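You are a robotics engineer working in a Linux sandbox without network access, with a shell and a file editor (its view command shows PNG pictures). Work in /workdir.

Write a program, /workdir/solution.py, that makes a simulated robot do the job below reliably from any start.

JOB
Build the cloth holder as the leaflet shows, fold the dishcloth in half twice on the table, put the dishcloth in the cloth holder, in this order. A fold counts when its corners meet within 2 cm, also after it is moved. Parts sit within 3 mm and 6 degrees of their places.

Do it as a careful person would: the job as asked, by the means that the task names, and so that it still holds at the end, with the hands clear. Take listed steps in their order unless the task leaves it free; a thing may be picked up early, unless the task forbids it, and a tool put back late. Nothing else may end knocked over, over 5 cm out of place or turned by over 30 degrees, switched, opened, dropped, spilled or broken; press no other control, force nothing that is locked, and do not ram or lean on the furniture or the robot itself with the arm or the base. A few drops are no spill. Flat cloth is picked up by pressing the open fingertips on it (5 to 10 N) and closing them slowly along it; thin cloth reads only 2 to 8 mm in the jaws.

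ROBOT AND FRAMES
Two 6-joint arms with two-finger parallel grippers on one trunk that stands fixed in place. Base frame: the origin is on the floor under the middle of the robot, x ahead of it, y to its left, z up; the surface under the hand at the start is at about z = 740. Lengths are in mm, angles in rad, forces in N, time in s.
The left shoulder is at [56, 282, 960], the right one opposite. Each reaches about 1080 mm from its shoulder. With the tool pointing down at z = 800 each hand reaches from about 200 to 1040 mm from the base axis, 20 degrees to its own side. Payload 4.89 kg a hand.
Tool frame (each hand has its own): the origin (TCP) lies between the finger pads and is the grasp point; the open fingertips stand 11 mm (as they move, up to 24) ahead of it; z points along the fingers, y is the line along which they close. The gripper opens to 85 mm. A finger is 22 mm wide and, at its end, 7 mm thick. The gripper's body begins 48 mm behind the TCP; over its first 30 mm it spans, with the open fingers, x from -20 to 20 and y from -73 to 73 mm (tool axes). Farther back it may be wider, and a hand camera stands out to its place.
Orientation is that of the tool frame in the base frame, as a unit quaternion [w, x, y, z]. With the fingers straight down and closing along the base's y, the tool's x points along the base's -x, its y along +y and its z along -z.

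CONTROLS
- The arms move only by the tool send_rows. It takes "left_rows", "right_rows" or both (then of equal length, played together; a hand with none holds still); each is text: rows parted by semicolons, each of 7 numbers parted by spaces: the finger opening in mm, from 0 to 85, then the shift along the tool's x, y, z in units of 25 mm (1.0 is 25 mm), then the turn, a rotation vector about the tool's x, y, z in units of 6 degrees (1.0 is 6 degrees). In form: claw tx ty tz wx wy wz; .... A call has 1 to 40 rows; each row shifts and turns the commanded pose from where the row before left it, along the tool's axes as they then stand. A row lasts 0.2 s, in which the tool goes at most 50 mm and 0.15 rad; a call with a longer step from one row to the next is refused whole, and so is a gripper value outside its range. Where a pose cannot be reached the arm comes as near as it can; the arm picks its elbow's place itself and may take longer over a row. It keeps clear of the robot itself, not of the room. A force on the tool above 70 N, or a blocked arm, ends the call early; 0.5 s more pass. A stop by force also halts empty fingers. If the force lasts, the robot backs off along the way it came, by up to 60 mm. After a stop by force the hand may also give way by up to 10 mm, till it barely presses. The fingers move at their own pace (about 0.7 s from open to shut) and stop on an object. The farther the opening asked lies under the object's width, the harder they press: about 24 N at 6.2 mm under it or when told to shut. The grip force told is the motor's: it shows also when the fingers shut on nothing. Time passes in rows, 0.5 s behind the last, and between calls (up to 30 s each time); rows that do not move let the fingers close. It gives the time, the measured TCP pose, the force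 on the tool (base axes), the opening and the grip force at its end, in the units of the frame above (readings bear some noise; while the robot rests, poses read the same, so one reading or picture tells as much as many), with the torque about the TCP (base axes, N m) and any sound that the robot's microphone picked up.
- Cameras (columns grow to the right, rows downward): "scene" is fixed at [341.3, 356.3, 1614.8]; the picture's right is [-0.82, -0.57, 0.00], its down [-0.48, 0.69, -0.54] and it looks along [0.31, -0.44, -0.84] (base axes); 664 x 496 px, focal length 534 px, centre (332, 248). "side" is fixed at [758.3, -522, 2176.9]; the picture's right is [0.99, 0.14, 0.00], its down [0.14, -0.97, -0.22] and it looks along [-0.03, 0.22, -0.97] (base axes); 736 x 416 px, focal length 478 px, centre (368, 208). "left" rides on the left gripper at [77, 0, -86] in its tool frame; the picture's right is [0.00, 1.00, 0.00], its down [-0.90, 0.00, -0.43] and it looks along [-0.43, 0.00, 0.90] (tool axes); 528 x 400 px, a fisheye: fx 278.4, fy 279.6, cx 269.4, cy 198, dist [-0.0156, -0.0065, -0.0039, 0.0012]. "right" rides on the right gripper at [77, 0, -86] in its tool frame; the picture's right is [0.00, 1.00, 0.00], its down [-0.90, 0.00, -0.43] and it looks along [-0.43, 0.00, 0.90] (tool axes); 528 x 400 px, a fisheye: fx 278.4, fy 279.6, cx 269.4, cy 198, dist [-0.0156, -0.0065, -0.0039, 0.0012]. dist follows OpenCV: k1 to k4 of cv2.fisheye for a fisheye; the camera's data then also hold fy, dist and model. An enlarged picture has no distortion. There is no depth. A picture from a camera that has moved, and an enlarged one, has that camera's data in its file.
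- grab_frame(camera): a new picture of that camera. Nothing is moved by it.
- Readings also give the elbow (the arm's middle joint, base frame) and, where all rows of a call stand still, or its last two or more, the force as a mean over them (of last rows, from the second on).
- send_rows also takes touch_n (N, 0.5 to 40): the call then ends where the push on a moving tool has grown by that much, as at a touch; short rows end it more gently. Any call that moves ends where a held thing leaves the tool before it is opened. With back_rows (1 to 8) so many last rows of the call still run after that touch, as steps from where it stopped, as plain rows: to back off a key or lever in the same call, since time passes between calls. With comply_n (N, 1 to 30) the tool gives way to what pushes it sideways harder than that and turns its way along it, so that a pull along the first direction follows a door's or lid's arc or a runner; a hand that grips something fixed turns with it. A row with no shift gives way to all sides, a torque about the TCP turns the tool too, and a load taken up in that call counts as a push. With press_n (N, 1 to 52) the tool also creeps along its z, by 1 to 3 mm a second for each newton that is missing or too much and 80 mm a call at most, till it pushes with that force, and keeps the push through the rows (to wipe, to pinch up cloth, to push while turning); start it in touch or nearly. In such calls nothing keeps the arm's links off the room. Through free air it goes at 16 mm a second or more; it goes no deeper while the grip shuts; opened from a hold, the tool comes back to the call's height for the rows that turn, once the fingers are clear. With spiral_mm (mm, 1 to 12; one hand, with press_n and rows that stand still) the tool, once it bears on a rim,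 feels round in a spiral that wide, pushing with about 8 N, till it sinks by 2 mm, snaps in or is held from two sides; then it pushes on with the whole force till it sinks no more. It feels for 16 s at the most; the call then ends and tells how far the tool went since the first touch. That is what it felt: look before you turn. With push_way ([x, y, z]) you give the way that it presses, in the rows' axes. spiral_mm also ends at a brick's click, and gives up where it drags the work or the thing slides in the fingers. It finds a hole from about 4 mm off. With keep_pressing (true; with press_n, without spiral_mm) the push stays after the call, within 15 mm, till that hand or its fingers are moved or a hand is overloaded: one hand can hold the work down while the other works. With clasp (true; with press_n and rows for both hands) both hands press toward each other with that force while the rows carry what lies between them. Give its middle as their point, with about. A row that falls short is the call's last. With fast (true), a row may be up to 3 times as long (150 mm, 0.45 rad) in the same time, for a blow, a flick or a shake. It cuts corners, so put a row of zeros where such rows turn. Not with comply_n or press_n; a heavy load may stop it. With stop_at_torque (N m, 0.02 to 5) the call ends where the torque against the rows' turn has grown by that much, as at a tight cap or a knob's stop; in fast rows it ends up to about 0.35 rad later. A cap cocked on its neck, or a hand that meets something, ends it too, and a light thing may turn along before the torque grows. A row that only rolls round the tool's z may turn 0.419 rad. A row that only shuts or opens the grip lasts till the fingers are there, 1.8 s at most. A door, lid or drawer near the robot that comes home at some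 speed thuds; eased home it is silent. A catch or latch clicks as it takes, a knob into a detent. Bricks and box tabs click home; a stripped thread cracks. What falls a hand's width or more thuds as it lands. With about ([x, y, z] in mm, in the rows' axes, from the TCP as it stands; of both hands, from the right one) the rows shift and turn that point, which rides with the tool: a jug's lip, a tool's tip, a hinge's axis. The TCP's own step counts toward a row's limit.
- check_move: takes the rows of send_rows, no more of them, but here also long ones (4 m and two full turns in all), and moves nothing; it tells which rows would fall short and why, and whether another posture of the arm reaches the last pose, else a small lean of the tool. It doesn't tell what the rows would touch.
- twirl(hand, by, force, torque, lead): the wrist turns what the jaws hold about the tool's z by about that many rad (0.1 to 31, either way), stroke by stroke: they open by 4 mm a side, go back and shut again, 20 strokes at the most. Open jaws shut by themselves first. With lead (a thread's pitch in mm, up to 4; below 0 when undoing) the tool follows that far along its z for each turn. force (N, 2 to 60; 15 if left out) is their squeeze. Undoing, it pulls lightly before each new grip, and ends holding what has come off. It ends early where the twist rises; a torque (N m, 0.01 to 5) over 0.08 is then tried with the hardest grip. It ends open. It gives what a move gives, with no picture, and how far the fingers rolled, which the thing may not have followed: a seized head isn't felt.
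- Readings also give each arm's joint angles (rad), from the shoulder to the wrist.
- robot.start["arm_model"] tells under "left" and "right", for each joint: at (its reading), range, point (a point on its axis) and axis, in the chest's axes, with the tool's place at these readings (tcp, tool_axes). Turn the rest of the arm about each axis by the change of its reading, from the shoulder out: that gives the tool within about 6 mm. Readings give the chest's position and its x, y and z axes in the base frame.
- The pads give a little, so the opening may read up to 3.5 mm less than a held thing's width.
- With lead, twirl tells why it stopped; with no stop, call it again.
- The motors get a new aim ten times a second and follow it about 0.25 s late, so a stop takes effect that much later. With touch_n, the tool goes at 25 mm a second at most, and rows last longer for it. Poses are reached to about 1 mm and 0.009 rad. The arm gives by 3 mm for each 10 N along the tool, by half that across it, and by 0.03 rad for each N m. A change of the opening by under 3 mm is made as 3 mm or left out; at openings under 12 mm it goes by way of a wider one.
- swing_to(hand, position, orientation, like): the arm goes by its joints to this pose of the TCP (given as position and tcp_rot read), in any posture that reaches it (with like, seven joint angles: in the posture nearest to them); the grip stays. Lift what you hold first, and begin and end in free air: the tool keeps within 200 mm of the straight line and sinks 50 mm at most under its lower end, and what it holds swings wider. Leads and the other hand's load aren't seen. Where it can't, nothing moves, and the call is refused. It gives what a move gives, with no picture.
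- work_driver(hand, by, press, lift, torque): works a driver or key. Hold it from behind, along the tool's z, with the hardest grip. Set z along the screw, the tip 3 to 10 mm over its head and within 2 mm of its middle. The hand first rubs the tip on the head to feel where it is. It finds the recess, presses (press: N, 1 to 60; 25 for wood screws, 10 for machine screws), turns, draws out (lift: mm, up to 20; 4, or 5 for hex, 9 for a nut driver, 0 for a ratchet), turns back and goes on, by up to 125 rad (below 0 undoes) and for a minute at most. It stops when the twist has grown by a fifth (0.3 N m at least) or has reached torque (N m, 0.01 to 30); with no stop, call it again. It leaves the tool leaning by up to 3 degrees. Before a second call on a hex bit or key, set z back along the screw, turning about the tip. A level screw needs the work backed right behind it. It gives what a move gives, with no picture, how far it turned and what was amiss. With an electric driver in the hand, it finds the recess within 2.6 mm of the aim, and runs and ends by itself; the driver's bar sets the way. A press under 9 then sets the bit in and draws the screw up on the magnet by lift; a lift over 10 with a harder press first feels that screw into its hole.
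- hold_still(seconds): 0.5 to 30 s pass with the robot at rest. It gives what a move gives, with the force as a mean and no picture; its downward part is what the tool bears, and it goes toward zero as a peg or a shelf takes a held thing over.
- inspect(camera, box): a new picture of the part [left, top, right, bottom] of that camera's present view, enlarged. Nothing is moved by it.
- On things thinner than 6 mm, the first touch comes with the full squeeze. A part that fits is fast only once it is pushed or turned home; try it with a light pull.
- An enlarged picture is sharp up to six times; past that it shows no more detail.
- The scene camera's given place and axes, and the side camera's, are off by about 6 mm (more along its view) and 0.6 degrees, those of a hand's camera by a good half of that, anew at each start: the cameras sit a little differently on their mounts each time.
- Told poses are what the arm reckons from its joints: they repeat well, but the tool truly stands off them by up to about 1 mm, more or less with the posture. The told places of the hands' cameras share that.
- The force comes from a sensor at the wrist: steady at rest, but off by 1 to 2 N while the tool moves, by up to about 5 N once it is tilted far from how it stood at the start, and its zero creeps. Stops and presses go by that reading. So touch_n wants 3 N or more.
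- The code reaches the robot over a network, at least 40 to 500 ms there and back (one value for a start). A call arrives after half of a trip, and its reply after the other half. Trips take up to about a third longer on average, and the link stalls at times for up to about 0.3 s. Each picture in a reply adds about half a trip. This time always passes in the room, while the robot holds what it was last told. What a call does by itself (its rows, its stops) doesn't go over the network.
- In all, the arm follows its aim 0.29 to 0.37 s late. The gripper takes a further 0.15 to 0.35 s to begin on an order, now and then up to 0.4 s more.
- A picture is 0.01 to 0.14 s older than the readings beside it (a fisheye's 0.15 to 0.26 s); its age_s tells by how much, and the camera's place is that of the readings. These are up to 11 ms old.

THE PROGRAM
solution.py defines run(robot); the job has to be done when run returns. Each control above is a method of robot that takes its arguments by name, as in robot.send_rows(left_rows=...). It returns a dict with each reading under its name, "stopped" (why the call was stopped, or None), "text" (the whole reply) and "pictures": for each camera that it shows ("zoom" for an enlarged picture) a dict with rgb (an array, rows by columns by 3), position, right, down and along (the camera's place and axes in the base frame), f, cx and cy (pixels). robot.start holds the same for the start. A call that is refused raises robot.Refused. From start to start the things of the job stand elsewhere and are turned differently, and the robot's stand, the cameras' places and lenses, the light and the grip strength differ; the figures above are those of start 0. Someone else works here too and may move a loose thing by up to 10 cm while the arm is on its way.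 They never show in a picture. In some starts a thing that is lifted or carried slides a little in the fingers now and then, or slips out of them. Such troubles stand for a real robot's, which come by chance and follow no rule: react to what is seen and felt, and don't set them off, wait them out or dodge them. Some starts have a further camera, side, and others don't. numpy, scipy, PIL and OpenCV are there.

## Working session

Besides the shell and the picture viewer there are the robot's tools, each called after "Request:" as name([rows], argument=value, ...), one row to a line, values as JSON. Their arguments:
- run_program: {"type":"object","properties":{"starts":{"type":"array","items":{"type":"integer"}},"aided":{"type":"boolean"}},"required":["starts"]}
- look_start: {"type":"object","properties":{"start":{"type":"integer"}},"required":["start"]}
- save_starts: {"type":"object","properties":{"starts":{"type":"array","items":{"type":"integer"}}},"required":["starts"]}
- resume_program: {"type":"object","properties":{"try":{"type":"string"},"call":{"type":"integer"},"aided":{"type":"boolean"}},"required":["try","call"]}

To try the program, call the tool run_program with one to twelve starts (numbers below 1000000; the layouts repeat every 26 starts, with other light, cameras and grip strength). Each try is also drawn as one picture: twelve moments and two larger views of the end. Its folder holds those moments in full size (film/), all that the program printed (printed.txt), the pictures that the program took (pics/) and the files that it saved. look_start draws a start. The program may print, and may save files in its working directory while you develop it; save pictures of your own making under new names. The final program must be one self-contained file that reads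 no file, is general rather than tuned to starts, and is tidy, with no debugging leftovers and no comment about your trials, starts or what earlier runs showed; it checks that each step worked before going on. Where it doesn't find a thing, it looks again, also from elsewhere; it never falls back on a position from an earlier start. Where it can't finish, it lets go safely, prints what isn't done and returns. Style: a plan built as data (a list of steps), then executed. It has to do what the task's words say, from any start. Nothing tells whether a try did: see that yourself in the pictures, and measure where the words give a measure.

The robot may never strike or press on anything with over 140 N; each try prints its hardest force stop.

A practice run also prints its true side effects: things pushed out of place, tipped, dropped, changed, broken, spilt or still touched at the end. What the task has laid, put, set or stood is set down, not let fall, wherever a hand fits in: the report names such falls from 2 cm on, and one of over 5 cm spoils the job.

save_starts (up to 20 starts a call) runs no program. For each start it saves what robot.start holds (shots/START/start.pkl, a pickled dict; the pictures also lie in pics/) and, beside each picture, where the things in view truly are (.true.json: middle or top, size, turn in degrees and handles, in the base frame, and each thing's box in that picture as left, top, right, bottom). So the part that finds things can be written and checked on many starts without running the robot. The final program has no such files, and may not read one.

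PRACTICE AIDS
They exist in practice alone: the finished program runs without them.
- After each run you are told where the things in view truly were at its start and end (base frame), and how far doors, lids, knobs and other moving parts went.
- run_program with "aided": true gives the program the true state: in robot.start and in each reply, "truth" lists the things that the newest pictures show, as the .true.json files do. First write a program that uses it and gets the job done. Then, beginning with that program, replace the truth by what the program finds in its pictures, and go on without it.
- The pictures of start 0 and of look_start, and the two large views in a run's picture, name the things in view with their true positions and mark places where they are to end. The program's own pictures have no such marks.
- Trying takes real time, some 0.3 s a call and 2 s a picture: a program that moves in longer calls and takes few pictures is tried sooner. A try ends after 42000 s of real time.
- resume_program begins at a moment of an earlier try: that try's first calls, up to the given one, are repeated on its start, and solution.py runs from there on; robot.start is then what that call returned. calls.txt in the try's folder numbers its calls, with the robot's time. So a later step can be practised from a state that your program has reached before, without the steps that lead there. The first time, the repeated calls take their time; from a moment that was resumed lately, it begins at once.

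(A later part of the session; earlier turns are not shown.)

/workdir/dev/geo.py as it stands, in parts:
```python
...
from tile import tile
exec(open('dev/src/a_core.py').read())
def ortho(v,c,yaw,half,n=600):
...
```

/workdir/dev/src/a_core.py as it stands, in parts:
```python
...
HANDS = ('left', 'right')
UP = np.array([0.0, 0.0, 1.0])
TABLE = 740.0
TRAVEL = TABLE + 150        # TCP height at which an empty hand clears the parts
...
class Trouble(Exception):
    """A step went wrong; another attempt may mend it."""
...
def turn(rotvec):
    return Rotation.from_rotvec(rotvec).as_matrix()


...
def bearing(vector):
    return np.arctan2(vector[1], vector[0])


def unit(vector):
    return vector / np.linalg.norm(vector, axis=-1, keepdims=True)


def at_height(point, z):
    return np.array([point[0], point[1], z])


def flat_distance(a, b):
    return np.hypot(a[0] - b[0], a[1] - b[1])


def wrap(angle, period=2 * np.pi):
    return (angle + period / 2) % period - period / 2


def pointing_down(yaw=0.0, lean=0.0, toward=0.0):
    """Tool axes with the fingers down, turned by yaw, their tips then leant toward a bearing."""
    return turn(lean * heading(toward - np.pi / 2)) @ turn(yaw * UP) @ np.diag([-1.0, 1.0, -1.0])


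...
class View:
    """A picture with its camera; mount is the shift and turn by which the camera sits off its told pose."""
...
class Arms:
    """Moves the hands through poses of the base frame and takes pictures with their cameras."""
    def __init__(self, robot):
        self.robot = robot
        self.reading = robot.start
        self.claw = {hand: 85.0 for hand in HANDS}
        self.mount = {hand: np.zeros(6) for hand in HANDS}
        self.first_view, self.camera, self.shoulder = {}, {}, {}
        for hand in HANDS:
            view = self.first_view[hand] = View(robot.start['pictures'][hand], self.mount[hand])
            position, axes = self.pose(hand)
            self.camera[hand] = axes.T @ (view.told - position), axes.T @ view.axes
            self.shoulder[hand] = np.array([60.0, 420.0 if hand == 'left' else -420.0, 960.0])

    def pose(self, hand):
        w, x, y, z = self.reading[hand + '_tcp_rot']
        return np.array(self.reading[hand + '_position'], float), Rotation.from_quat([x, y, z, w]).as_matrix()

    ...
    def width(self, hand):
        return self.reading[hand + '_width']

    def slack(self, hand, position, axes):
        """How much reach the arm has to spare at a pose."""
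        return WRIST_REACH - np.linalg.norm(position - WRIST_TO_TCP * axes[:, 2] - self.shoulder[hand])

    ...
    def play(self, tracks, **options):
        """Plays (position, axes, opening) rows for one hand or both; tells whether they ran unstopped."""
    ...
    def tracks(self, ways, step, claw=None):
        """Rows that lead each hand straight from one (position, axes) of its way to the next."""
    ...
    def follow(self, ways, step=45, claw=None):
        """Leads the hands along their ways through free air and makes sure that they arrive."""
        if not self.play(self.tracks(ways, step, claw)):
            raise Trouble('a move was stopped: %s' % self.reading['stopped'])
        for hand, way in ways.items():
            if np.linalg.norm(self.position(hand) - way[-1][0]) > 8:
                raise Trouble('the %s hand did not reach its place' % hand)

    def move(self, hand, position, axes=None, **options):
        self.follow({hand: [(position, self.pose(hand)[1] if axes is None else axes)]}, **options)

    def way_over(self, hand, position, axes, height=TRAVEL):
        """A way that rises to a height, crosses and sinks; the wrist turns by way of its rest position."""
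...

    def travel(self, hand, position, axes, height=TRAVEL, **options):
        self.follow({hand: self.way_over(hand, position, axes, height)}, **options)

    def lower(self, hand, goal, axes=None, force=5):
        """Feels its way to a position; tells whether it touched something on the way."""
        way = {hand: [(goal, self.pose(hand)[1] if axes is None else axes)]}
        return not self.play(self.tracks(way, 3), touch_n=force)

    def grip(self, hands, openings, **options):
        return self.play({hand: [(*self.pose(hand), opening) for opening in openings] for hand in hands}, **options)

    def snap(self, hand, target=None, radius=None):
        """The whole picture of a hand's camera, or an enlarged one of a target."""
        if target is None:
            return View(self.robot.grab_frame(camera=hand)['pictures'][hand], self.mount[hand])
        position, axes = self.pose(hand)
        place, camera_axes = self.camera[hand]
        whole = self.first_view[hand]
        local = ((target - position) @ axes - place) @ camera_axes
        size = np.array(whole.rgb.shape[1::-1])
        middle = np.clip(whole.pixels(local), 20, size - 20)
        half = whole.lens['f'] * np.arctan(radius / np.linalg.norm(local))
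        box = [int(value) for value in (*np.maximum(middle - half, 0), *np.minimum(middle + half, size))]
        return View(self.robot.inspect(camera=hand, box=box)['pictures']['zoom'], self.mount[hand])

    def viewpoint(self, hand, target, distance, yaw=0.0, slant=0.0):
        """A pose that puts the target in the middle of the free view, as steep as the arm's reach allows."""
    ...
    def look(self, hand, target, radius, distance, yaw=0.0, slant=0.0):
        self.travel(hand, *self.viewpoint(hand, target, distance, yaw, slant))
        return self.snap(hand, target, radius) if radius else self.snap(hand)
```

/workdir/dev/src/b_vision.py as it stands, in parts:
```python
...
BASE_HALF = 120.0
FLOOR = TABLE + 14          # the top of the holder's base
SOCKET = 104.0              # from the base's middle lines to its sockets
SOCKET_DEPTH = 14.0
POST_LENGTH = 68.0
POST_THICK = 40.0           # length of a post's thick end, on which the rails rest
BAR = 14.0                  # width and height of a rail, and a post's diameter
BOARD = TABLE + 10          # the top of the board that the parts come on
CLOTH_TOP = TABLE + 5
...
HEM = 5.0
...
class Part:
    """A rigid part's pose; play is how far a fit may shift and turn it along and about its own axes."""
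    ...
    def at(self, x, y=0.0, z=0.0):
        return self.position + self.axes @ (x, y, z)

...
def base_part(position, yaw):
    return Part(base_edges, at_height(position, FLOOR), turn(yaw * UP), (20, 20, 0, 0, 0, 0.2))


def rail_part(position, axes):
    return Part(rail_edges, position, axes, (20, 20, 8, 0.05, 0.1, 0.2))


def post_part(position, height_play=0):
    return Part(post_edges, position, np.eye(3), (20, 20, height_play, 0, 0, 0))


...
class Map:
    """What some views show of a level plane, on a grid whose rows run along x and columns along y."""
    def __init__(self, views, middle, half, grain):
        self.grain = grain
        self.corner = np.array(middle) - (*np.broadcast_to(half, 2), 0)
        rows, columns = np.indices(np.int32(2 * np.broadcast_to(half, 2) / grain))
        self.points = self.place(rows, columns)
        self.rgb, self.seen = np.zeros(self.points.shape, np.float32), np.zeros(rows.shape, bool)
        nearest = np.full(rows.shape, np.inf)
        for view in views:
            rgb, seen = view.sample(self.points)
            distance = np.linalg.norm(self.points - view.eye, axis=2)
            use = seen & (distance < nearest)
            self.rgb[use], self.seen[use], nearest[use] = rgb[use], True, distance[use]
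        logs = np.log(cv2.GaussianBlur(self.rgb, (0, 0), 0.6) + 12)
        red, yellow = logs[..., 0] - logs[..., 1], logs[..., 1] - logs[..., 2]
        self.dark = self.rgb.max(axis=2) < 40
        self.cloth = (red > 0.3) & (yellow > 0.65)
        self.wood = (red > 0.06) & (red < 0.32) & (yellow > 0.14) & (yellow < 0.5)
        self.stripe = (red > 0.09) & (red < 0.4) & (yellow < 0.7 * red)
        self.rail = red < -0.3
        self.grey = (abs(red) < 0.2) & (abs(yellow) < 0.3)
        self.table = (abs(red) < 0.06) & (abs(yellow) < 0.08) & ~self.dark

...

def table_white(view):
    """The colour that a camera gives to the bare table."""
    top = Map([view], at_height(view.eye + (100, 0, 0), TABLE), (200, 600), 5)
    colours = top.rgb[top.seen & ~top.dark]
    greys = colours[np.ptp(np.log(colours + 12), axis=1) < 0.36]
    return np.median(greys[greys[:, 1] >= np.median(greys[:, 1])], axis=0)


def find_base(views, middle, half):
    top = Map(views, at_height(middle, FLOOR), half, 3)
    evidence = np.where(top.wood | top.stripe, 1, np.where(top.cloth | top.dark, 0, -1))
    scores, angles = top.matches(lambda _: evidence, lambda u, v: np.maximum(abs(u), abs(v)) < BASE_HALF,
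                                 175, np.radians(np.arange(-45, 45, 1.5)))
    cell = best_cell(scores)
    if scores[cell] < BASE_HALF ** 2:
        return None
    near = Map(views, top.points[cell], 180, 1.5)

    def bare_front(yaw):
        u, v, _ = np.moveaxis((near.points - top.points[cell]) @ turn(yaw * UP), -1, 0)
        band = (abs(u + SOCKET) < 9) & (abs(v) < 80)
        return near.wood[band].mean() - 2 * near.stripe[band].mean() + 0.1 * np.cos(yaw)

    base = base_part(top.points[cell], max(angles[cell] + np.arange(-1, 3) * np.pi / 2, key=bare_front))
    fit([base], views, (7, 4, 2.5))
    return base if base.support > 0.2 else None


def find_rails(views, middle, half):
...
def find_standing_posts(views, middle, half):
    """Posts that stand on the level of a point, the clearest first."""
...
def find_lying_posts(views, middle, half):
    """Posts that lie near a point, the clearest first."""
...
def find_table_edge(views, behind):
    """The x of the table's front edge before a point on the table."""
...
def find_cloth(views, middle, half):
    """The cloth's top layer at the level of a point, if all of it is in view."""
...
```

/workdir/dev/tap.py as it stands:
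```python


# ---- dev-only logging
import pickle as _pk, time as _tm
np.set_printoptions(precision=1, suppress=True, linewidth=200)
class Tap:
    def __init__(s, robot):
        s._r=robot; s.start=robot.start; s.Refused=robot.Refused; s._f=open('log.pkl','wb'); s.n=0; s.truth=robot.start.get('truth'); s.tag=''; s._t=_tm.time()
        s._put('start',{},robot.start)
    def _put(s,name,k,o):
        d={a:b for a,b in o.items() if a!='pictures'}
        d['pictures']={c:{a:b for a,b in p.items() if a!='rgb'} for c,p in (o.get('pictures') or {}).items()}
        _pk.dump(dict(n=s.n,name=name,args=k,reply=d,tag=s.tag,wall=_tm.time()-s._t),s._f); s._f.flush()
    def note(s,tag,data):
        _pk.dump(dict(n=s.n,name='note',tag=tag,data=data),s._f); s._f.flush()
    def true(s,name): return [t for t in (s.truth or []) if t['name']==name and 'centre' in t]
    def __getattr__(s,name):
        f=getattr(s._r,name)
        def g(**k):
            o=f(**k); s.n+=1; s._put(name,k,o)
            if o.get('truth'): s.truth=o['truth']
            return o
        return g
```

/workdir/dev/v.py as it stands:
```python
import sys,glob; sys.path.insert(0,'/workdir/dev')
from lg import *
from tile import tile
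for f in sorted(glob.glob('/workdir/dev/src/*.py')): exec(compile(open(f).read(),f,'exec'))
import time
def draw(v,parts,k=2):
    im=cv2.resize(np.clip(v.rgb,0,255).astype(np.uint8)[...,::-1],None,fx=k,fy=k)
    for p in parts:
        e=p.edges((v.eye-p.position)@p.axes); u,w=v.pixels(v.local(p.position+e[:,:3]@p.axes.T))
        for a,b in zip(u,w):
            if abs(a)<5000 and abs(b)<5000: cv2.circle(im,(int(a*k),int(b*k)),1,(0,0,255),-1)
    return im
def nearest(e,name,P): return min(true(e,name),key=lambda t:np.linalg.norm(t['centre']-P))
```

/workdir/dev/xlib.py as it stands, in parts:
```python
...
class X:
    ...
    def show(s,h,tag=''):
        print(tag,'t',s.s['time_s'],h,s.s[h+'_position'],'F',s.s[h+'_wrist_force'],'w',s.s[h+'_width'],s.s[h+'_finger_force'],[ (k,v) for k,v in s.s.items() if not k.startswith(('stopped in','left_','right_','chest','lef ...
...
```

View /workdir/view/a.png

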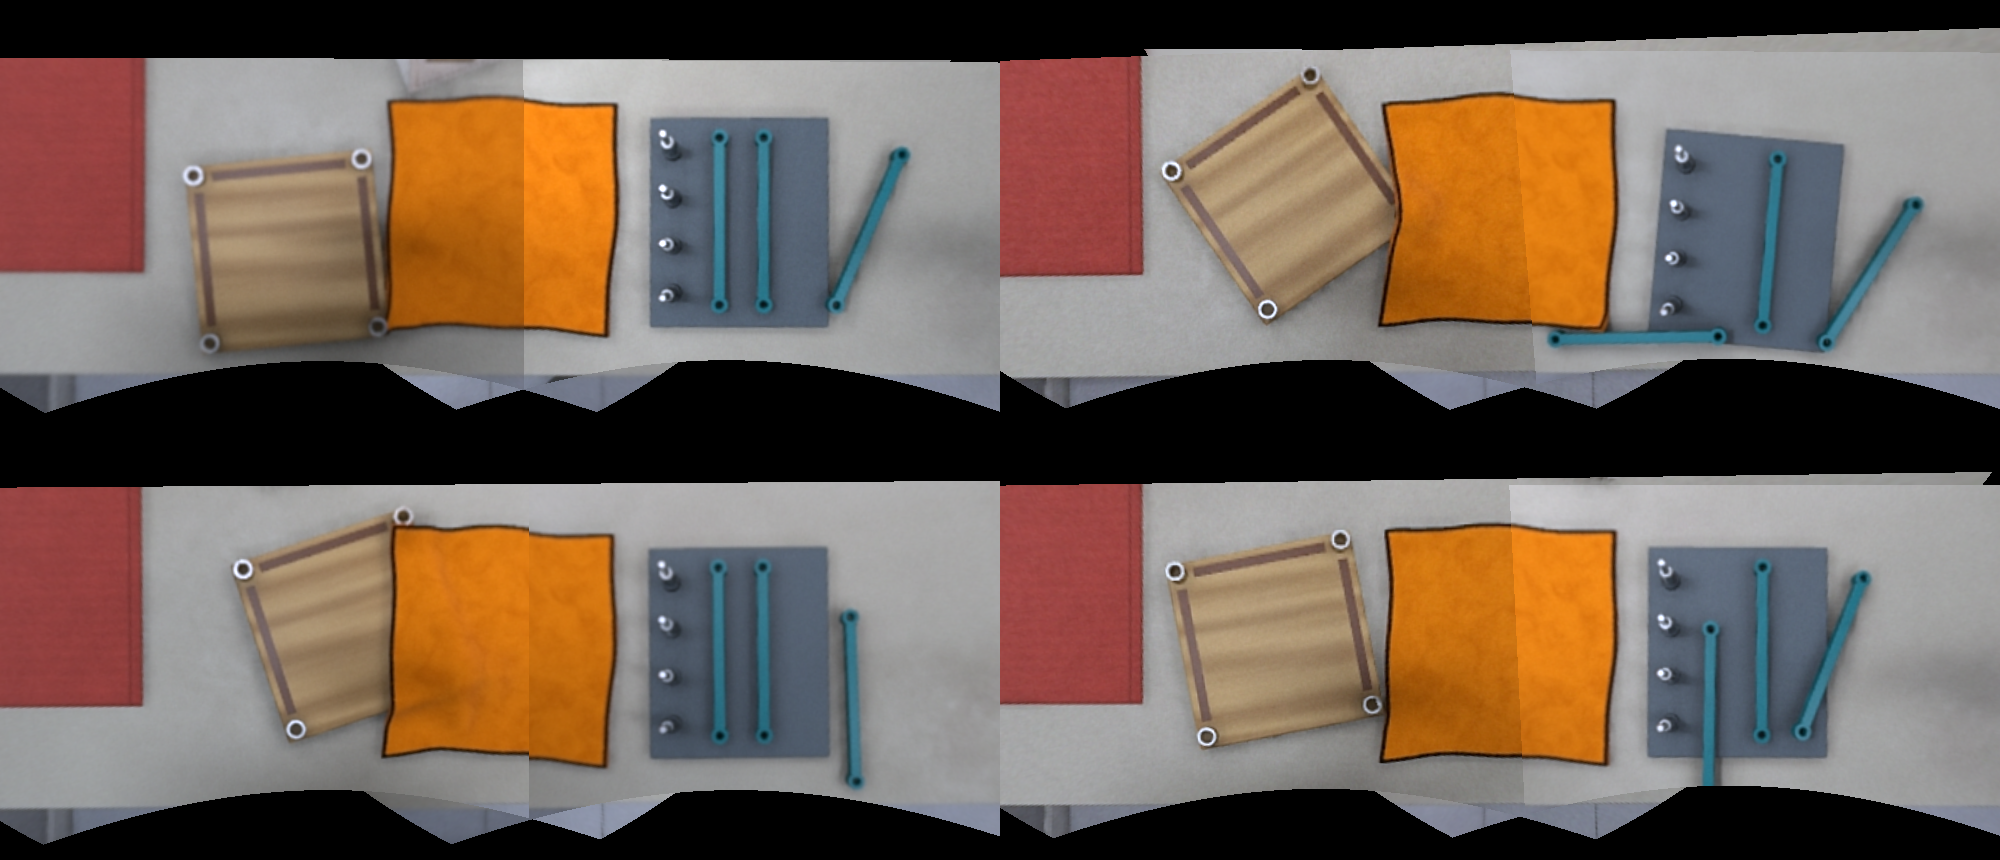

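```bash
cd /workdir/dev && python3 - <<'E'
s=open('src/a_core.py').read()
s=s.replace('''        self.first_view, self.camera, self.shoulder = {}, {}, {}
''','''        self.white = {hand: 128 for hand in HANDS}
        self.first_view, self.camera, self.shoulder = {}, {}, {}
''')
s=s.replace('''np.array([60.0, 420.0 if hand == 'left' else -420.0, 960.0])''','''np.add(robot.start['chest position'], robot.start['arm_model'][hand]['point'][0])''')
s=s.replace('''        if not self.play(self.tracks(ways, step, claw)):
            raise Trouble('a move was stopped: %s' % self.reading['stopped'])
        for hand, way in ways.items():
            if np.linalg.norm(self.position(hand) - way[-1][0]) > 8:
                raise Trouble('the %s hand did not reach its place' % hand)
''','''        for _ in range(2):
            if not self.play(self.tracks(ways, step, claw)):
                raise Trouble('a move was %s' % self.reading['stopped'])
            miss = max(np.linalg.norm(self.position(hand) - way[-1][0]) for hand, way in ways.items())
            if miss < 4:
                return
            if miss > 20:
                break
            ways = {hand: way[-1:] for hand, way in ways.items()}
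        raise Trouble('a hand did not reach its place')
''')
s=s.replace('''    def travel(self, hand, position, axes, height=TRAVEL, **options):
        self.follow({hand: self.way_over(hand, position, axes, height)}, **options)

    def lower(self, hand, goal, axes=None, force=5):
        """Feels its way to a position; tells whether it touched something on the way."""
        way = {hand: [(goal, self.pose(hand)[1] if axes is None else axes)]}
        return not self.play(self.tracks(way, 3), touch_n=force)
''','''    def park(self, *hands):
        """Takes hands out to their own sides, clear of the work and of the other arm."""
        places = {hand: self.shoulder[hand] * (1, 1.65, 1) + (370, 0, 0) for hand in hands}
        ways = {hand: self.way_over(hand, place, pointing_down()) for hand, place in places.items()
                if flat_distance(self.position(hand), place) > 30}
        if ways:
            self.follow(ways)

    def travel(self, hand, position, axes, height=TRAVEL, **options):
        """Takes one hand over the table to a pose, after the other has made room if it is in the way."""
        other = HANDS[hand == 'left']
        outward = np.sign(self.shoulder[other][1])
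        if (self.position(other)[1] - position[1]) * outward < 330 and other != self.pinning:
            self.park(other)
        self.follow({hand: self.way_over(hand, position, axes, height)}, **options)

    def lower(self, hand, goal, axes=None, force=5, step=3):
        """Feels its way down to a position; tells whether it came to bear on something."""
        way = {hand: [(goal, self.pose(hand)[1] if axes is None else axes)]}
        unloaded = self.force(hand)
        for _ in range(3):
            arrived = self.play(self.tracks(way, step), touch_n=force)
            bearing_on = np.linalg.norm(self.force(hand) - unloaded) > (3 if arrived else 1.5)
            if arrived or bearing_on:
                return bearing_on
        return True
''')
s=s.replace('''    def slack(self''','''    def force(self, hand):
        return np.array(self.reading[hand + '_wrist_force'])

    def slack(self''')
s=s.replace('''        self.claw = {hand: 85.0 for hand in HANDS}
''','''        self.claw = {hand: 85.0 for hand in HANDS}
        self.pinning = None
''')
s=s.replace("""['pictures'][hand], self.mount[hand])
        position, axes = self.pose(hand)
        place""","""['pictures'][hand], self.mount[hand], self.white[hand])
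        position, axes = self.pose(hand)
        place""")
s=s.replace("""        return View(self.robot.inspect(camera=hand, box=box)['pictures']['zoom'], self.mount[hand])""","""        return View(self.robot.inspect(camera=hand, box=box)['pictures']['zoom'], self.mount[hand], self.white[hand])""")
open('src/a_core.py','w').write(s)

s=open('src/b_vision.py').read()
a=s.index('def table_white'); b=s.index('def find_base')
s=s[:a]+'''def largest_patch(mask):
    count, labels, stats, _ = cv2.connectedComponentsWithStats(np.uint8(mask))
    return labels == 1 + stats[1:, cv2.CC_STAT_AREA].argmax() if count > 1 else mask


def grown(mask, cells):
    return cv2.dilate(np.uint8(mask), np.ones((2 * cells + 1,) * 2)) > 0


def wide_map(views):
    return Map(views, (750, 0, CLOTH_TOP), (450, 900), 4)


def spot_cloth(views):
    """The middle of as much of the cloth as the views show."""
    top = wide_map(views)
    cloth = largest_patch(top.cloth)
    return top.points[cloth].mean(axis=0) if cloth.sum() * top.grain ** 2 > 70 ** 2 else None


def spot_board(views, table_edge):
    top = wide_map(views)
    board = largest_patch((top.slate | top.rail) & (top.points[..., 0] > table_edge + 15))
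    return top.points[board].mean(axis=0) if board.sum() * top.grain ** 2 > 120 ** 2 else None


def table_white(view):
    """The colour that a view gives to the bare table round the cloth."""
    top = wide_map([view])
    cloth = largest_patch(top.cloth)
    colours = top.rgb[grown(cloth, 12) & ~grown(cloth, 4) & top.seen]
    greys = colours[np.ptp(np.log(colours + 12), axis=1) < 0.4]
    if len(greys) < 50:
        raise Trouble('the table round the cloth is not in view')
    return np.median(greys[greys[:, 2] >= np.median(greys[:, 2])], axis=0)


'''+s[b:]
s=s.replace("        self.grey =","        self.slate = (abs(red + 0.13) < 0.08) & (abs(yellow + 0.14) < 0.08)\n        self.grey =")
open('src/b_vision.py','w').write(s)
E
cat > src/c_bench.py <<'E'


# ---------------------------------------------------------------- what is known of the table

class Bench:
    """The robot together with what it has last seen of the things on the table."""

    def __init__(self, robot):
        self.arms = Arms(robot)
        self.edge = None        # x of the table's front edge
        self.cloth = None       # the cloth's top layer
        self.board = None       # the middle of the board that the parts come on
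        self.base = None
        self.posts = []         # loose standing posts
        self.rails = []         # loose rails
        self.filled = set()     # the sockets that have got their posts
        self.railed = set()     # the sides that have got their rails
        self.lost = None        # where a part was last in a hand

    def nearer_hand(self, point):
        return min(HANDS, key=lambda hand: flat_distance(self.arms.shoulder[hand], point))

    def reaches(self, hand, point):
        return self.arms.slack(hand, at_height(point, TABLE + 130), pointing_down()) > 0

    def socket(self, corner):
        return self.base.at(SOCKET * corner[0], SOCKET * corner[1])

    def search(self, finder, first_places, distance, name):
        """Looks at the likeliest places and then all over the work area until the finder finds something."""
        sweep = [at_height((self.edge + x, self.cloth.middle[1] + y), TABLE)
                 for x in (130, 300) for y in (-250, 0, 250, -500, 500)]
        for place in [place for place in first_places if place is not None] + sweep:
            place = at_height(place, BOARD)
            view = self.arms.look(self.nearer_hand(place), place, 0.48 * distance, distance)
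            found = finder(view, place)
            if found:
                return found
        raise Trouble('no %s was found' % name)


def survey(bench):
    """Finds the cloth, the table's edge, the holder's base and the board from high above."""
    arms = bench.arms
    guesses = [spot_cloth(arms.first_view.values())] + [np.array([x, 0, CLOTH_TOP]) for x in (650, 850, 500)]
    while guesses:
        middle = guesses.pop(0)
        if middle is None:
            continue
        arms.follow({hand: arms.way_over(hand, *arms.viewpoint(hand, middle + (0, aside, 0), 560), TABLE + 320)
                     for hand, aside in zip(HANDS, (170, -280))})
        pictures = {hand: arms.snap(hand).lens for hand in HANDS}
        seen_at = spot_cloth([View(pictures[hand], arms.mount[hand]) for hand in HANDS])
        if seen_at is not None and flat_distance(seen_at, middle) < 30:
            break
        guesses.insert(0, seen_at)
    else:
        raise Trouble('the dishcloth was not found')
    arms.white = {hand: table_white(View(pictures[hand], arms.mount[hand])) for hand in HANDS}
    views = [View(pictures[hand], arms.mount[hand], arms.white[hand]) for hand in HANDS]
    bench.cloth = find_cloth(views[:1], seen_at, 260)
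    bench.edge = find_table_edge(views, seen_at)
    if bench.cloth is None or bench.edge is None:
        raise Trouble('the outline of the dishcloth or the edge of the table was not seen')
    bench.board = spot_board(views, bench.edge)
    bench.base = find_base(views[:1], seen_at + (0, 250, 0), (350, 400)) or find_base(views, seen_at, (350, 800))
    if bench.base is None:
        bench.base = bench.search(lambda view, place: find_base([view], place, 350), [], 500, 'base')


def locate_base(bench):
    """Looks at the base from above, searches for it if it is gone, and returns the view."""
    for _ in range(3):
        expected = bench.base.position
        view = bench.arms.look('left', expected, 190, 380)
        bench.base = (find_base([view], expected, 280) or
                      bench.search(lambda view, place: find_base([view], place, 350), [expected], 500, 'base'))
        if flat_distance(bench.base.position, expected) < 45:
            return view
    raise Trouble('the base does not stay in view')


def calibrate(bench, hand):
    """Works out how a hand's camera really sits, from three views of the base."""
    if hand == 'left':
        locate_base(bench)
    base = base_part(bench.base.position, bench.base.yaw)
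    views = [bench.arms.look(hand, base.position, 170, distance, yaw, slant)
             for distance, yaw, slant in ((260, -1.3, 0.15), (360, 0, 0), (260, 1.3, 0.15))]
    fit([base], views, (8, 5, 3, 2), bench.arms.mount[hand])
    if base.support < 0.45:
        bench.arms.mount[hand][:] = 0
        place_base(bench)
        raise Trouble('the views of the base do not agree')


# ---------------------------------------------------------------- making room

CORNERS = ((1, 1), (-1, 1), (1, -1), (-1, -1))      # along the base's axes: back or front, left or right
RELAY = (-1, -1)            # the socket that both hands reach
FOLDING_ROOM = 50.0         # between the cloth and the holder


def base_goal(bench):
    """Where the base is square to the table, clear of the cloth and within reach of both hands."""
    cloth_side = np.percentile(bench.cloth.outline[:, 1], 90) + HEM
    depth = np.clip(bench.base.position[0] - bench.edge, BASE_HALF + 25, BASE_HALF + 40)
    return base_part((bench.edge + depth, cloth_side + FOLDING_ROOM + BASE_HALF), 0)


def cloth_gap(bench):
    """How far the cloth is from the base; below zero where they overlap."""
    local = (bench.cloth.outline - bench.base.position) @ bench.base.axes
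    return np.abs(local[:, :2]).max(axis=1).min() - BASE_HALF - HEM


def pin_cloth(bench):
    arms, spot = bench.arms, bench.cloth.middle - (0, 20, 0)
    arms.travel('right', at_height(spot, TABLE + 55), pointing_down(np.pi / 2), claw=85)
    arms.lower('right', at_height(spot, TABLE + 5), force=8)
    arms.pinning = 'right'


def drag_base(bench, corner, goal):
    """Takes the base by a socket and slides it toward a pose."""
    arms, yaw = bench.arms, wrap(bench.base.yaw, np.pi / 2)
    swing = np.clip(wrap(goal.yaw - bench.base.yaw), -0.8, 0.8)
    start = bench.socket(corner) + 26.5 * UP
    end = goal.at(SOCKET * corner[0], SOCKET * corner[1], 26.5)
    arms.travel('left', start + 65 * UP, pointing_down(yaw), claw=52)
    if arms.lower('left', start, step=5):
        raise Trouble('something is in the way at the socket')
    arms.grip(['left'], [35, 0])
    if abs(arms.width('left') - 22) < 4:
        arms.move('left', end, pointing_down(yaw + swing), step=8)
        bench.base = goal
    arms.grip(['left'], [52])


def place_base(bench):
    """Slides the base to its goal; the right hand holds the cloth down as long as they touch."""
    arms = bench.arms
    for _ in range(7):
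        locate_base(bench)
        goal, touching = base_goal(bench), cloth_gap(bench) < 15
        if arms.pinning and not touching:
            arms.pinning = None
            locate_cloth(bench, CLOTH_TOP)
            goal = base_goal(bench)
        shifts = {corner: flat_distance(goal.at(SOCKET * corner[0], SOCKET * corner[1]), bench.socket(corner))
                  for corner in CORNERS}
        if max(shifts.values()) < 14:
            return
        free = [corner for corner in CORNERS if bench.reaches('left', bench.socket(corner))
                and bench.socket(corner)[1] > bench.cloth.outline[:, 1].max() + 45
                and not (bench.railed and corner[0] > 0)]
        if not free:
            raise Trouble('no socket is free to take the base by')
        if touching and not arms.pinning:
            pin_cloth(bench)
        drag_base(bench, max(free, key=shifts.get), goal)
    raise Trouble('the base does not come to its place')


def locate_cloth(bench, level, distance=440):
    """Looks at the cloth's top layer from above."""
    middle = bench.cloth.middle
    for extra in (0, 100, 100, 100):
        view = bench.arms.look('right', at_height(middle, level), 0.48 * (distance + extra), distance + extra)
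        sheet = find_cloth([view], at_height(middle, level), 280)
        if sheet:
            bench.cloth = sheet
            return view
        middle, = bench.search(lambda view, place: [spot for spot in [spot_cloth([view])] if spot is not None],
                               [middle], 560, 'dishcloth')
    raise Trouble('the outline of the dishcloth was not seen')
E
cat > src/d_build.py <<'E'


# ---------------------------------------------------------------- the posts

POST_GRIP = 44.0            # height of the TCP over the foot of a post that it holds


def holds_part(arms, hand):
    return arms.claw[hand] == 0 and abs(arms.width(hand) - BAR) < 2.5


def check_post(bench, hand, foot):
    """Hovers over a place and returns the post that stands there, if one does."""
    bench.arms.travel(hand, foot + (12, 0, 125), pointing_down(), foot[2] + 125, claw=40)
    view = bench.arms.snap(hand, foot + 40 * UP, 45)
    posts = find_standing_posts([view], foot, 12)
    if not posts:
        return None
    level = min((TABLE, BOARD, FLOOR), key=lambda z: abs(z - foot[2]))
    post = post_part(at_height(posts[0].position, level))
    fit([post], [view], (2.5, 1.5, 1.2))
    return post if post.support > 0.45 else None


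def spare_post(bench):
    """A loose standing post; one that has fallen over is stood up first."""
    def finder(view, place):
        standing = [post for post in find_standing_posts([view], place, 170)
                    if all(flat_distance(post.position, bench.socket(corner)) > 15 for corner in bench.filled)]
        return standing or find_lying_posts([view], place, 190)

    if not bench.posts:
        found = bench.search(finder, [bench.lost, bench.board], 380, 'loose post')
        bench.posts = found if found[0].edges is post_edges else [stand_up(bench, found[0])]
    return min(bench.posts, key=lambda post: flat_distance(post.position, bench.socket(RELAY)))


def stand_up(bench, post):
    raise Trouble('a post lies on its side')


def sight_socket(bench, hand, corner, height):
    """Carries a post to just behind a socket and corrects the base's pose from there."""
    arms = bench.arms
    for _ in range(2):
        arms.travel(hand, at_height(bench.socket(corner) + (12, 0, 0), TABLE + 95), pointing_down(), height, step=35)
        base = Part(base_edges, bench.base.position, bench.base.axes, (3, 3, 0, 0, 0, 0.002))
        fit([base], [arms.snap(hand, bench.socket(corner) - (10, 0, 0), 70)], (4, 2, 1.2))
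        if base.support > 0.4:
            bench.base = base
            return
        locate_base(bench)
        height = TRAVEL
    raise Trouble('the socket was not seen')


def seat_post(bench, hand, seat, axes):
    """Lowers a held post until the TCP is at the seat, feeling round for the socket if it meets the rim."""
    arms = bench.arms
    arms.move(hand, seat + (SOCKET_DEPTH + 8) * UP, axes, step=15)
    arms.lower(hand, seat - 4 * UP, axes)
    for radius in (4, 8):
        if arms.position(hand)[2] > seat[2] + 2:
            arms.grip([hand], [0] * 3, press_n=12, spiral_mm=radius, push_way=list(-axes[2]))
    if arms.position(hand)[2] > seat[2] + 5 or not holds_part(arms, hand):
        raise Trouble('the post did not go into its socket')


def move_post(bench, hand, post, corner):
    arms = bench.arms
    bench.posts.remove(post)
    bench.lost = post.position
    post = check_post(bench, hand, post.position)
    if post is None:
        raise Trouble('the post is no longer where it was seen')
    grasp = post.at(0, 0, POST_GRIP)
    arms.move(hand, grasp + 52 * UP, pointing_down())
    if arms.lower(hand, grasp, step=5):
        raise Trouble('something is in the way at the post')
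    arms.grip([hand], [20, 0])
    if not holds_part(arms, hand):
        raise Trouble('the post was not gripped')
    hold = (arms.position(hand) - post.position) * (1, 0, 1)
    way = np.linspace(post.position, bench.socket(corner), 100)
    others = [other.position for other in bench.posts] + [bench.socket(filled) for filled in bench.filled]
    clear = all(flat_distance(way.T, other).min() > 38 for other in others)
    sight_socket(bench, hand, corner, TABLE + 95 if clear else TRAVEL)
    seat_post(bench, hand, bench.socket(corner) + hold, pointing_down())
    arms.grip([hand], [40])
    bench.lost = bench.socket(corner)


def fit_post(bench, corner):
    """Brings a post into a socket, by way of the relay socket if no hand reaches both."""
    for _ in range(2):
        post = spare_post(bench)
        if flat_distance(post.position, bench.socket(corner)) < 6:
            bench.posts.remove(post)
            hands = ['left']
            break
        takers = [hand for hand in HANDS if bench.reaches(hand, post.position)]
        hands = [hand for hand in takers if bench.reaches(hand, bench.socket(corner))]
        if hands:
            move_post(bench, hands[0], post, corner)
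            break
        if not takers:
            raise Trouble('the post is out of reach')
        move_post(bench, takers[0], post, RELAY)
        bench.posts.append(post_part(bench.socket(RELAY)))
    post = check_post(bench, hands[0], bench.socket(corner)) if hands else None
    if post is None or flat_distance(post.position, bench.socket(corner)) > 8:
        raise Trouble('no post stands in the socket')
    bench.filled.add(corner)
    bench.lost = None


# ---------------------------------------------------------------- the rails

RAIL_GRIP = 13.0            # height of the TCP over the top of a rail that it holds
RAIL_OFFSET = 20.0          # from a rail's middle to the grip that puts one eye under the camera


def aligned(rail, yaw):
    """The rail, told from the end that makes its x point most nearly along a bearing."""
    return rail_part(rail.position, rail.axes * (1 if np.cos(rail.yaw - yaw) > 0 else (-1, -1, 1)))


def loose_rails(bench, view, place):
    rails = find_rails([view], at_height(place, TABLE + 20), 260)
    for rail in rails:
        fit([rail], [view], (7, 4, 2.5))
    mounted = [rail_seat(bench, side).position for side in bench.railed]
    return [rail for rail in rails if rail.support > 0.3 and rail.position[2] < TABLE + 50
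            and all(np.linalg.norm(np.cross(unit(rail.position - view.eye), seat - view.eye)) > 25
                    for seat in mounted)]


def spare_rail(bench):
    if not bench.rails:
        bench.rails = bench.search(lambda view, place: loose_rails(bench, view, place),
                                   [bench.lost, bench.board], 500, 'loose rail')
    return max(bench.rails, key=lambda rail: rail.position[1])


def rail_seat(bench, side):
    """The pose of the rail on a side of the holder: left (0, 1), right (0, -1) or back (1, 0)."""
    top = bench.base.at(SOCKET * side[0], SOCKET * side[1], POST_THICK + BAR * (1 + side[0]))
    return rail_part(top, turn((bench.base.yaw - side[0] * np.pi / 2) * UP))


def free_grip(view, rail):
    """Where along a rail the fingers find room on both sides."""
    top = Map([view], rail.position, 130, 1)
    along, across, _ = np.moveaxis((top.points - rail.position) @ rail.axes, -1, 0)
    blocked = (top.rail | top.cloth * (top.cloth[abs(across) < 30].mean() < 0.5)) & (abs(abs(across) - 20) < 7)
    return min(np.arange(-70, 71, 10) , key=lambda x: blocked[abs(along - x) < 17].sum() + abs(x + RAIL_OFFSET))


def pick_rail(bench, hand, rail, yaw):
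    """Grips a rail with the hand turned as nearly to a yaw as it lies; returns its pose in the tool's frame."""
    arms = bench.arms
    bench.rails.remove(rail)
    bench.lost = expected = rail.position
    view = arms.look(hand, expected, 140, 320, aligned(rail, yaw).yaw)
    rail = min(loose_rails(bench, view, expected), key=lambda rail: flat_distance(rail.position, expected),
               default=None)
    if rail is None or flat_distance(rail.position, expected) > 25:
        raise Trouble('the rail is no longer where it was seen')
    rail = aligned(rail, yaw)
    along, axes = free_grip(view, rail), pointing_down(rail.yaw)
    arms.travel(hand, rail.at(along) + 50 * UP, axes, claw=32)
    rail.play = np.array([3, 3, 1, 0, 0.003, 0.02])
    fit([rail], [arms.snap(hand, rail.at(along - 50), 70)], (3, 2))
    if rail.support < 0.3:
        raise Trouble('the rail was moved')
    grasp = at_height(rail.at(along), max(rail.at(along)[2], TABLE + BAR) + RAIL_GRIP)
    if arms.lower(hand, grasp, pointing_down(rail.yaw), step=5):
        if arms.position(hand)[2] > grasp[2] + 7:
            raise Trouble('something is in the way at the rail')
        arms.move(hand, arms.position(hand) + 2 * UP, claw=17)
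        arms.lower(hand, grasp)
    arms.grip([hand], [17, 0])
    if not holds_part(arms, hand):
        raise Trouble('the rail was not gripped')
    position, axes = arms.pose(hand)
    return rail_part((rail.position - position) @ axes, axes.T @ rail.axes)


def sight_held_rail(arms, hand, held):
    """Measures anew how a rail lies in the hand."""
    position, axes = arms.pose(hand)
    pitch = np.arcsin(held.axes[2, 0])
    rail = Part(rail_edges, position + axes @ (held.position * (1, 0, 1)),
                axes @ pointing_down() @ turn((0, pitch, 0)), (20, 1, 3, 0, 0.03, 0.005))
    fit([rail], [arms.snap(hand, position + axes @ (62, 0, RAIL_GRIP), 55)], (7, 3, 1.5, 1))
    return rail_part((rail.position - position) @ axes, axes.T @ rail.axes) if rail.support > 0.5 else None


def lay_rail_on_cloth(bench, hand, held):
    """Puts a held rail down where both hands reach it."""
    arms = bench.arms
    yaw = np.pi / 2 * np.round(bearing(-arms.pose(hand)[1][:, 0]) / (np.pi / 2))
    middle = bench.cloth.middle + ((-20, 70, 0) if abs(np.sin(yaw)) < 0.5 else (-70, 20, 0))
    axes = pointing_down(yaw)
    spot = at_height(middle - axes @ held.position, CLOTH_TOP + BAR + RAIL_GRIP)
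    arms.travel(hand, spot + 22 * UP, axes, TABLE + 75, step=35)
    arms.lower(hand, spot - 3 * UP)
    arms.grip([hand], [32])
    bench.rails.append(rail_part(at_height(middle, CLOTH_TOP + BAR), turn(yaw * UP)))


def seat_rail(bench, side, held):
    """Lowers the rail in the left hand over its two posts; tells whether it went home."""
    arms = bench.arms
    for _ in range(2):
        arms.travel('left', at_height(arms.position('left'), TABLE + 125), arms.pose('left')[1], 0, step=35)
        locate_base(bench)
        seat = rail_seat(bench, side)
        arms.travel('left', at_height(seat.at(-RAIL_OFFSET), TABLE + 130), pointing_down(seat.yaw), 0, step=35)
        held = sight_held_rail(arms, 'left', held)
        if held is None:
            return False
        axes = seat.axes @ held.axes.T
        home = seat.position - axes @ held.position
        over = home + (FLOOR + POST_LENGTH + BAR + 6 - seat.position[2]) * UP
        arms.move('left', over, axes, step=10)
        touched = arms.lower('left', home - 4 * UP, axes)
        if arms.position('left')[2] > home[2] + 2:
            arms.grip(['left'], [0] * 3, press_n=12, spiral_mm=3)
        if touched and arms.position('left')[2] < home[2] + 2.5 and holds_part(arms, 'left'):
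            return True
        arms.move('left', at_height(arms.position('left'), over[2]), step=5)
    return False


def fit_rail(bench, side):
    """Brings a rail onto a side of the holder, by way of the cloth if the left hand cannot take it well."""
    arms = bench.arms
    for _ in range(3):
        rail = spare_rail(bench)
        hand = 'left' if bench.reaches('left', rail.position) else 'right'
        held = pick_rail(bench, hand, rail, -0.6 if hand == 'left' else 0.2)
        if hand == 'left' and abs(held.position[0] + RAIL_OFFSET) < 12 and seat_rail(bench, side, held):
            break
        lay_rail_on_cloth(bench, hand, held)
    else:
        raise Trouble('the rail does not go onto its posts')
    arms.grip(['left'], [32])
    bench.lost = arms.position('left')
    view = locate_base(bench)
    rail = rail_seat(bench, side)
    fit([rail], [view])
    if rail.support < 0.3 or np.linalg.norm(rail.position - rail_seat(bench, side).position) > 6:
        raise Trouble('the rail is not seen on its posts')
    bench.railed.add(side)
    bench.lost = None
E
cat > src/z_plan.py <<'E'


# ---------------------------------------------------------------- the plan

PLAN = [
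    ('find the things', survey),
    ('slide the base clear of the dishcloth', place_base),
    ('calibrate the left camera', calibrate, 'left'),
    ('calibrate the right camera', calibrate, 'right'),
    ('set the back left post', fit_post, (1, 1)),
    ('set the front left post', fit_post, (-1, 1)),
    ('set the back right post', fit_post, (1, -1)),
    ('set the front right post', fit_post, (-1, -1)),
    ('put on the left rail', fit_rail, (0, 1)),
    ('put on the right rail', fit_rail, (0, -1)),
    ('put on the back rail', fit_rail, (1, 0)),
]
ATTEMPTS = 4


def let_go(bench):
    """Sets down whatever a hand still holds, opens it and lifts it clear."""
    arms = bench.arms
    arms.pinning = None
    bench.posts, bench.rails = [], []
    for hand in HANDS:
        if arms.claw[hand] == 0:
            bench.lost = arms.position(hand)
            if arms.width(hand) > 1.5:
                arms.lower(hand, at_height(arms.position(hand), TABLE + 25), step=5)
            arms.grip([hand], [40])
        if arms.position(hand)[2] < TRAVEL:
            arms.move(hand, at_height(arms.position(hand), TRAVEL), step=20)


def carry_out(bench, name, action, *arguments):
    for _ in range(ATTEMPTS):
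        try:
            action(bench, *arguments)
            return True
        except (Trouble, bench.arms.robot.Refused) as trouble:
            print('%s: %s' % (name, trouble))
        try:
            let_go(bench)
        except (Trouble, bench.arms.robot.Refused) as trouble:
            print('letting go: %s' % trouble)
    return False


def run(robot):
    bench = Bench(robot)
    for index, step in enumerate(PLAN):
        if not carry_out(bench, *step):
            print('Not done: ' + '; '.join(name for name, *_ in PLAN[index:]))
            return
E
cat > hook.py <<'E'

_run=run; _carry=carry_out; _fit=fit; _T=None
def carry_out(bench,name,*a):
    _T.tag=name
    r=bench.arms.robot; bench.arms.robot=None; fv=bench.arms.first_view
    try: _T.note('state',_pk.dumps(_plain(bench)))
    finally: bench.arms.robot=r
    return _carry(bench,name,*a)
def _plain(b):
    a=b.arms
    return dict(edge=b.edge,board=b.board,base=b.base and (b.base.position,b.base.yaw),cloth=b.cloth and b.cloth.outline,mount=a.mount,white=a.white,claw=a.claw,filled=b.filled,railed=b.railed,camera=a.camera,shoulder=a.shoulder,
        extra={k:v for k,v in vars(b).items() if k in('corners','stack','folds')})
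def fit(parts,views,*a,**k):
    before=[p.position.copy() for p in parts]
    _fit(parts,views,*a,**k)
    import sys
    for p,b in zip(parts,before): _T.note('fit',dict(by=sys._getframe(1).f_code.co_name,kind=p.edges.__name__,pos=p.position,axes=p.axes,sup=p.support,moved=p.position-b))
def run(robot):
    global _T
    _T=Tap(robot); _run(_T); _T.tag='end'; _T.hold_still(seconds=0.5); print('wall',round(_tm.time()-_T._t))
E
cat > mk.sh <<'E'
#!/bin/sh
cd /workdir
if [ "$1" = final ]; then cat dev/src/*.py > solution.py; else cat dev/src/*.py dev/tap.py dev/hook.py "$@" > solution.py; fi
python3 -m pyflakes solution.py 2>/dev/null; python3 -c "compile(open('solution.py').read(),'s','exec')"; wc -l solution.py
E
chmod +x mk.sh; ./mk.sh
```

```text
1185 solution.py
```

Request:
run_program(starts=[26,45], aided=true)

```text
start 26: the program ran to its end; ended at 537 s after 242 calls; force stops 0; side effects: none; picture: runs/018_start26/film.png
truly, at the start (base frame, mm): cloth holder middle [757.0, 80.0, 754.0], turned -109.0 degrees; corner post middle [640.0, -364.0, 784.0], turned -89.0 degrees; corner post middle [700.0, -363.0, 784.0], turned -89.0 degrees; corner post middle [760.0, -362.0, 784.0], turned -89.0 degrees; corner post middle [820.0, -361.0, 784.0], turned -89.0 degrees; holder rail middle [686.0, -599.0, 754.0], turned 52.0 degrees; holder rail middle [732.0, -477.0, 757.0], turned -89.0 degrees; holder rail middle [731.0, -422.0, 757.0], turned -89.0 degrees; dishcloth middle [756.0, -130.0, 748.0], its own corners [[605.0, 18.0, 783.0], [600.0, -272.0, 745.0], [903.0, -279.0, 743.0], [896.0, 17.0, 743.0]], 99% lying open; table top [945.0, -140.0, 740.0], turned 90.0 degrees; cloth holder top [757.0, 80.0, 754.0], turned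 -109.0 degrees; rail board middle [732.0, -447.0, 750.0], turned -89.0 degrees; red t-shirt middle [845.0, 567.0, 742.0], its own corners (two of the hem, then the upper outer ends) [[678.0, 335.0, 742.0], [1011.0, 335.0, 742.0], [1097.0, 681.0, 743.0], [592.0, 681.0, 743.0]], the middle of its top edge [845.0, 769.0, 742.0], 100% lying open
truly, at the end (base frame, mm): cloth holder middle [690.0, 184.0, 754.0], turned -91.0 degrees; corner post middle [796.0, 287.0, 788.0], turned -90.0 degrees; corner post middle [588.0, 290.0, 788.0], turned -80.0 degrees; corner post middle [793.0, 79.0, 788.0], turned -89.0 degrees; corner post middle [585.0, 82.0, 788.0], turned -89.0 degrees; holder rail middle [794.0, 183.0, 815.0], turned -1.0 degrees; holder rail middle [689.0, 80.0, 801.0], turned -91.0 degrees; holder rail middle [692.0, 288.0, 801.0], turned -91.0 degrees; dishcloth middle [757.0, -129.0, 743.0], its own corners [[603.0, 30.0, 743.0], [600.0, -272.0, 745.0], [903.0, -280.0, 743.0], [905.0, 20.0, 743.0]], 100% lying open; table top [945.0, -140.0, 740.0], turned 90.0 degrees; cloth holder top [690.0, 184.0, 754.0], turned -91.0 degrees; rail board middle [732.0, -447.0, 750.0], turned -89.0 degrees
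wall 614

start 45: the program ran to its end; ended at 480 s after 231 calls; force stops 0; side effects: none; picture: runs/018_start45/film.png
truly, at the start (base frame, mm): cloth holder middle [827.0, 192.0, 754.0], turned -56.0 degrees; corner post middle [687.0, -307.0, 784.0], turned -95.0 degrees; corner post middle [747.0, -312.0, 784.0], turned -95.0 degrees; corner post middle [807.0, -317.0, 784.0], turned -95.0 degrees; corner post middle [867.0, -323.0, 784.0], turned -95.0 degrees; holder rail middle [729.0, -557.0, 753.0], turned -123.0 degrees; holder rail middle [767.0, -429.0, 757.0], turned -95.0 degrees; holder rail middle [647.0, -262.0, 756.0], turned 2.0 degrees; dishcloth middle [805.0, -80.0, 745.0], its own corners [[657.0, 80.0, 743.0], [655.0, -219.0, 759.0], [952.0, -230.0, 743.0], [947.0, 72.0, 743.0]], 100% lying open; table top [995.0, -90.0, 740.0], turned 90.0 degrees; cloth holder top [827.0, 192.0, 754.0], turned -56.0 degrees; rail board middle [770.0, -400.0, 750.0], turned -95.0 degrees
truly, at the end (base frame, mm): cloth holder middle [750.0, 235.0, 754.0], turned -88.0 degrees; corner post middle [851.0, 342.0, 788.0], turned -96.0 degrees; corner post middle [643.0, 335.0, 788.0], turned -95.0 degrees; corner post middle [857.0, 134.0, 788.0], turned -95.0 degrees; corner post middle [649.0, 127.0, 788.0], turned -96.0 degrees; holder rail middle [854.0, 238.0, 815.0], turned -178.0 degrees; holder rail middle [753.0, 131.0, 801.0], turned -88.0 degrees; holder rail middle [746.0, 339.0, 801.0], turned 92.0 degrees; dishcloth middle [805.0, -79.0, 743.0], its own corners [[652.0, 79.0, 743.0], [648.0, -222.0, 745.0], [952.0, -230.0, 743.0], [950.0, 72.0, 743.0]], 100% lying open; table top [995.0, -90.0, 740.0],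 turned 90.0 degrees; cloth holder top [750.0, 235.0, 754.0], turned -88.0 degrees
wall 564
```

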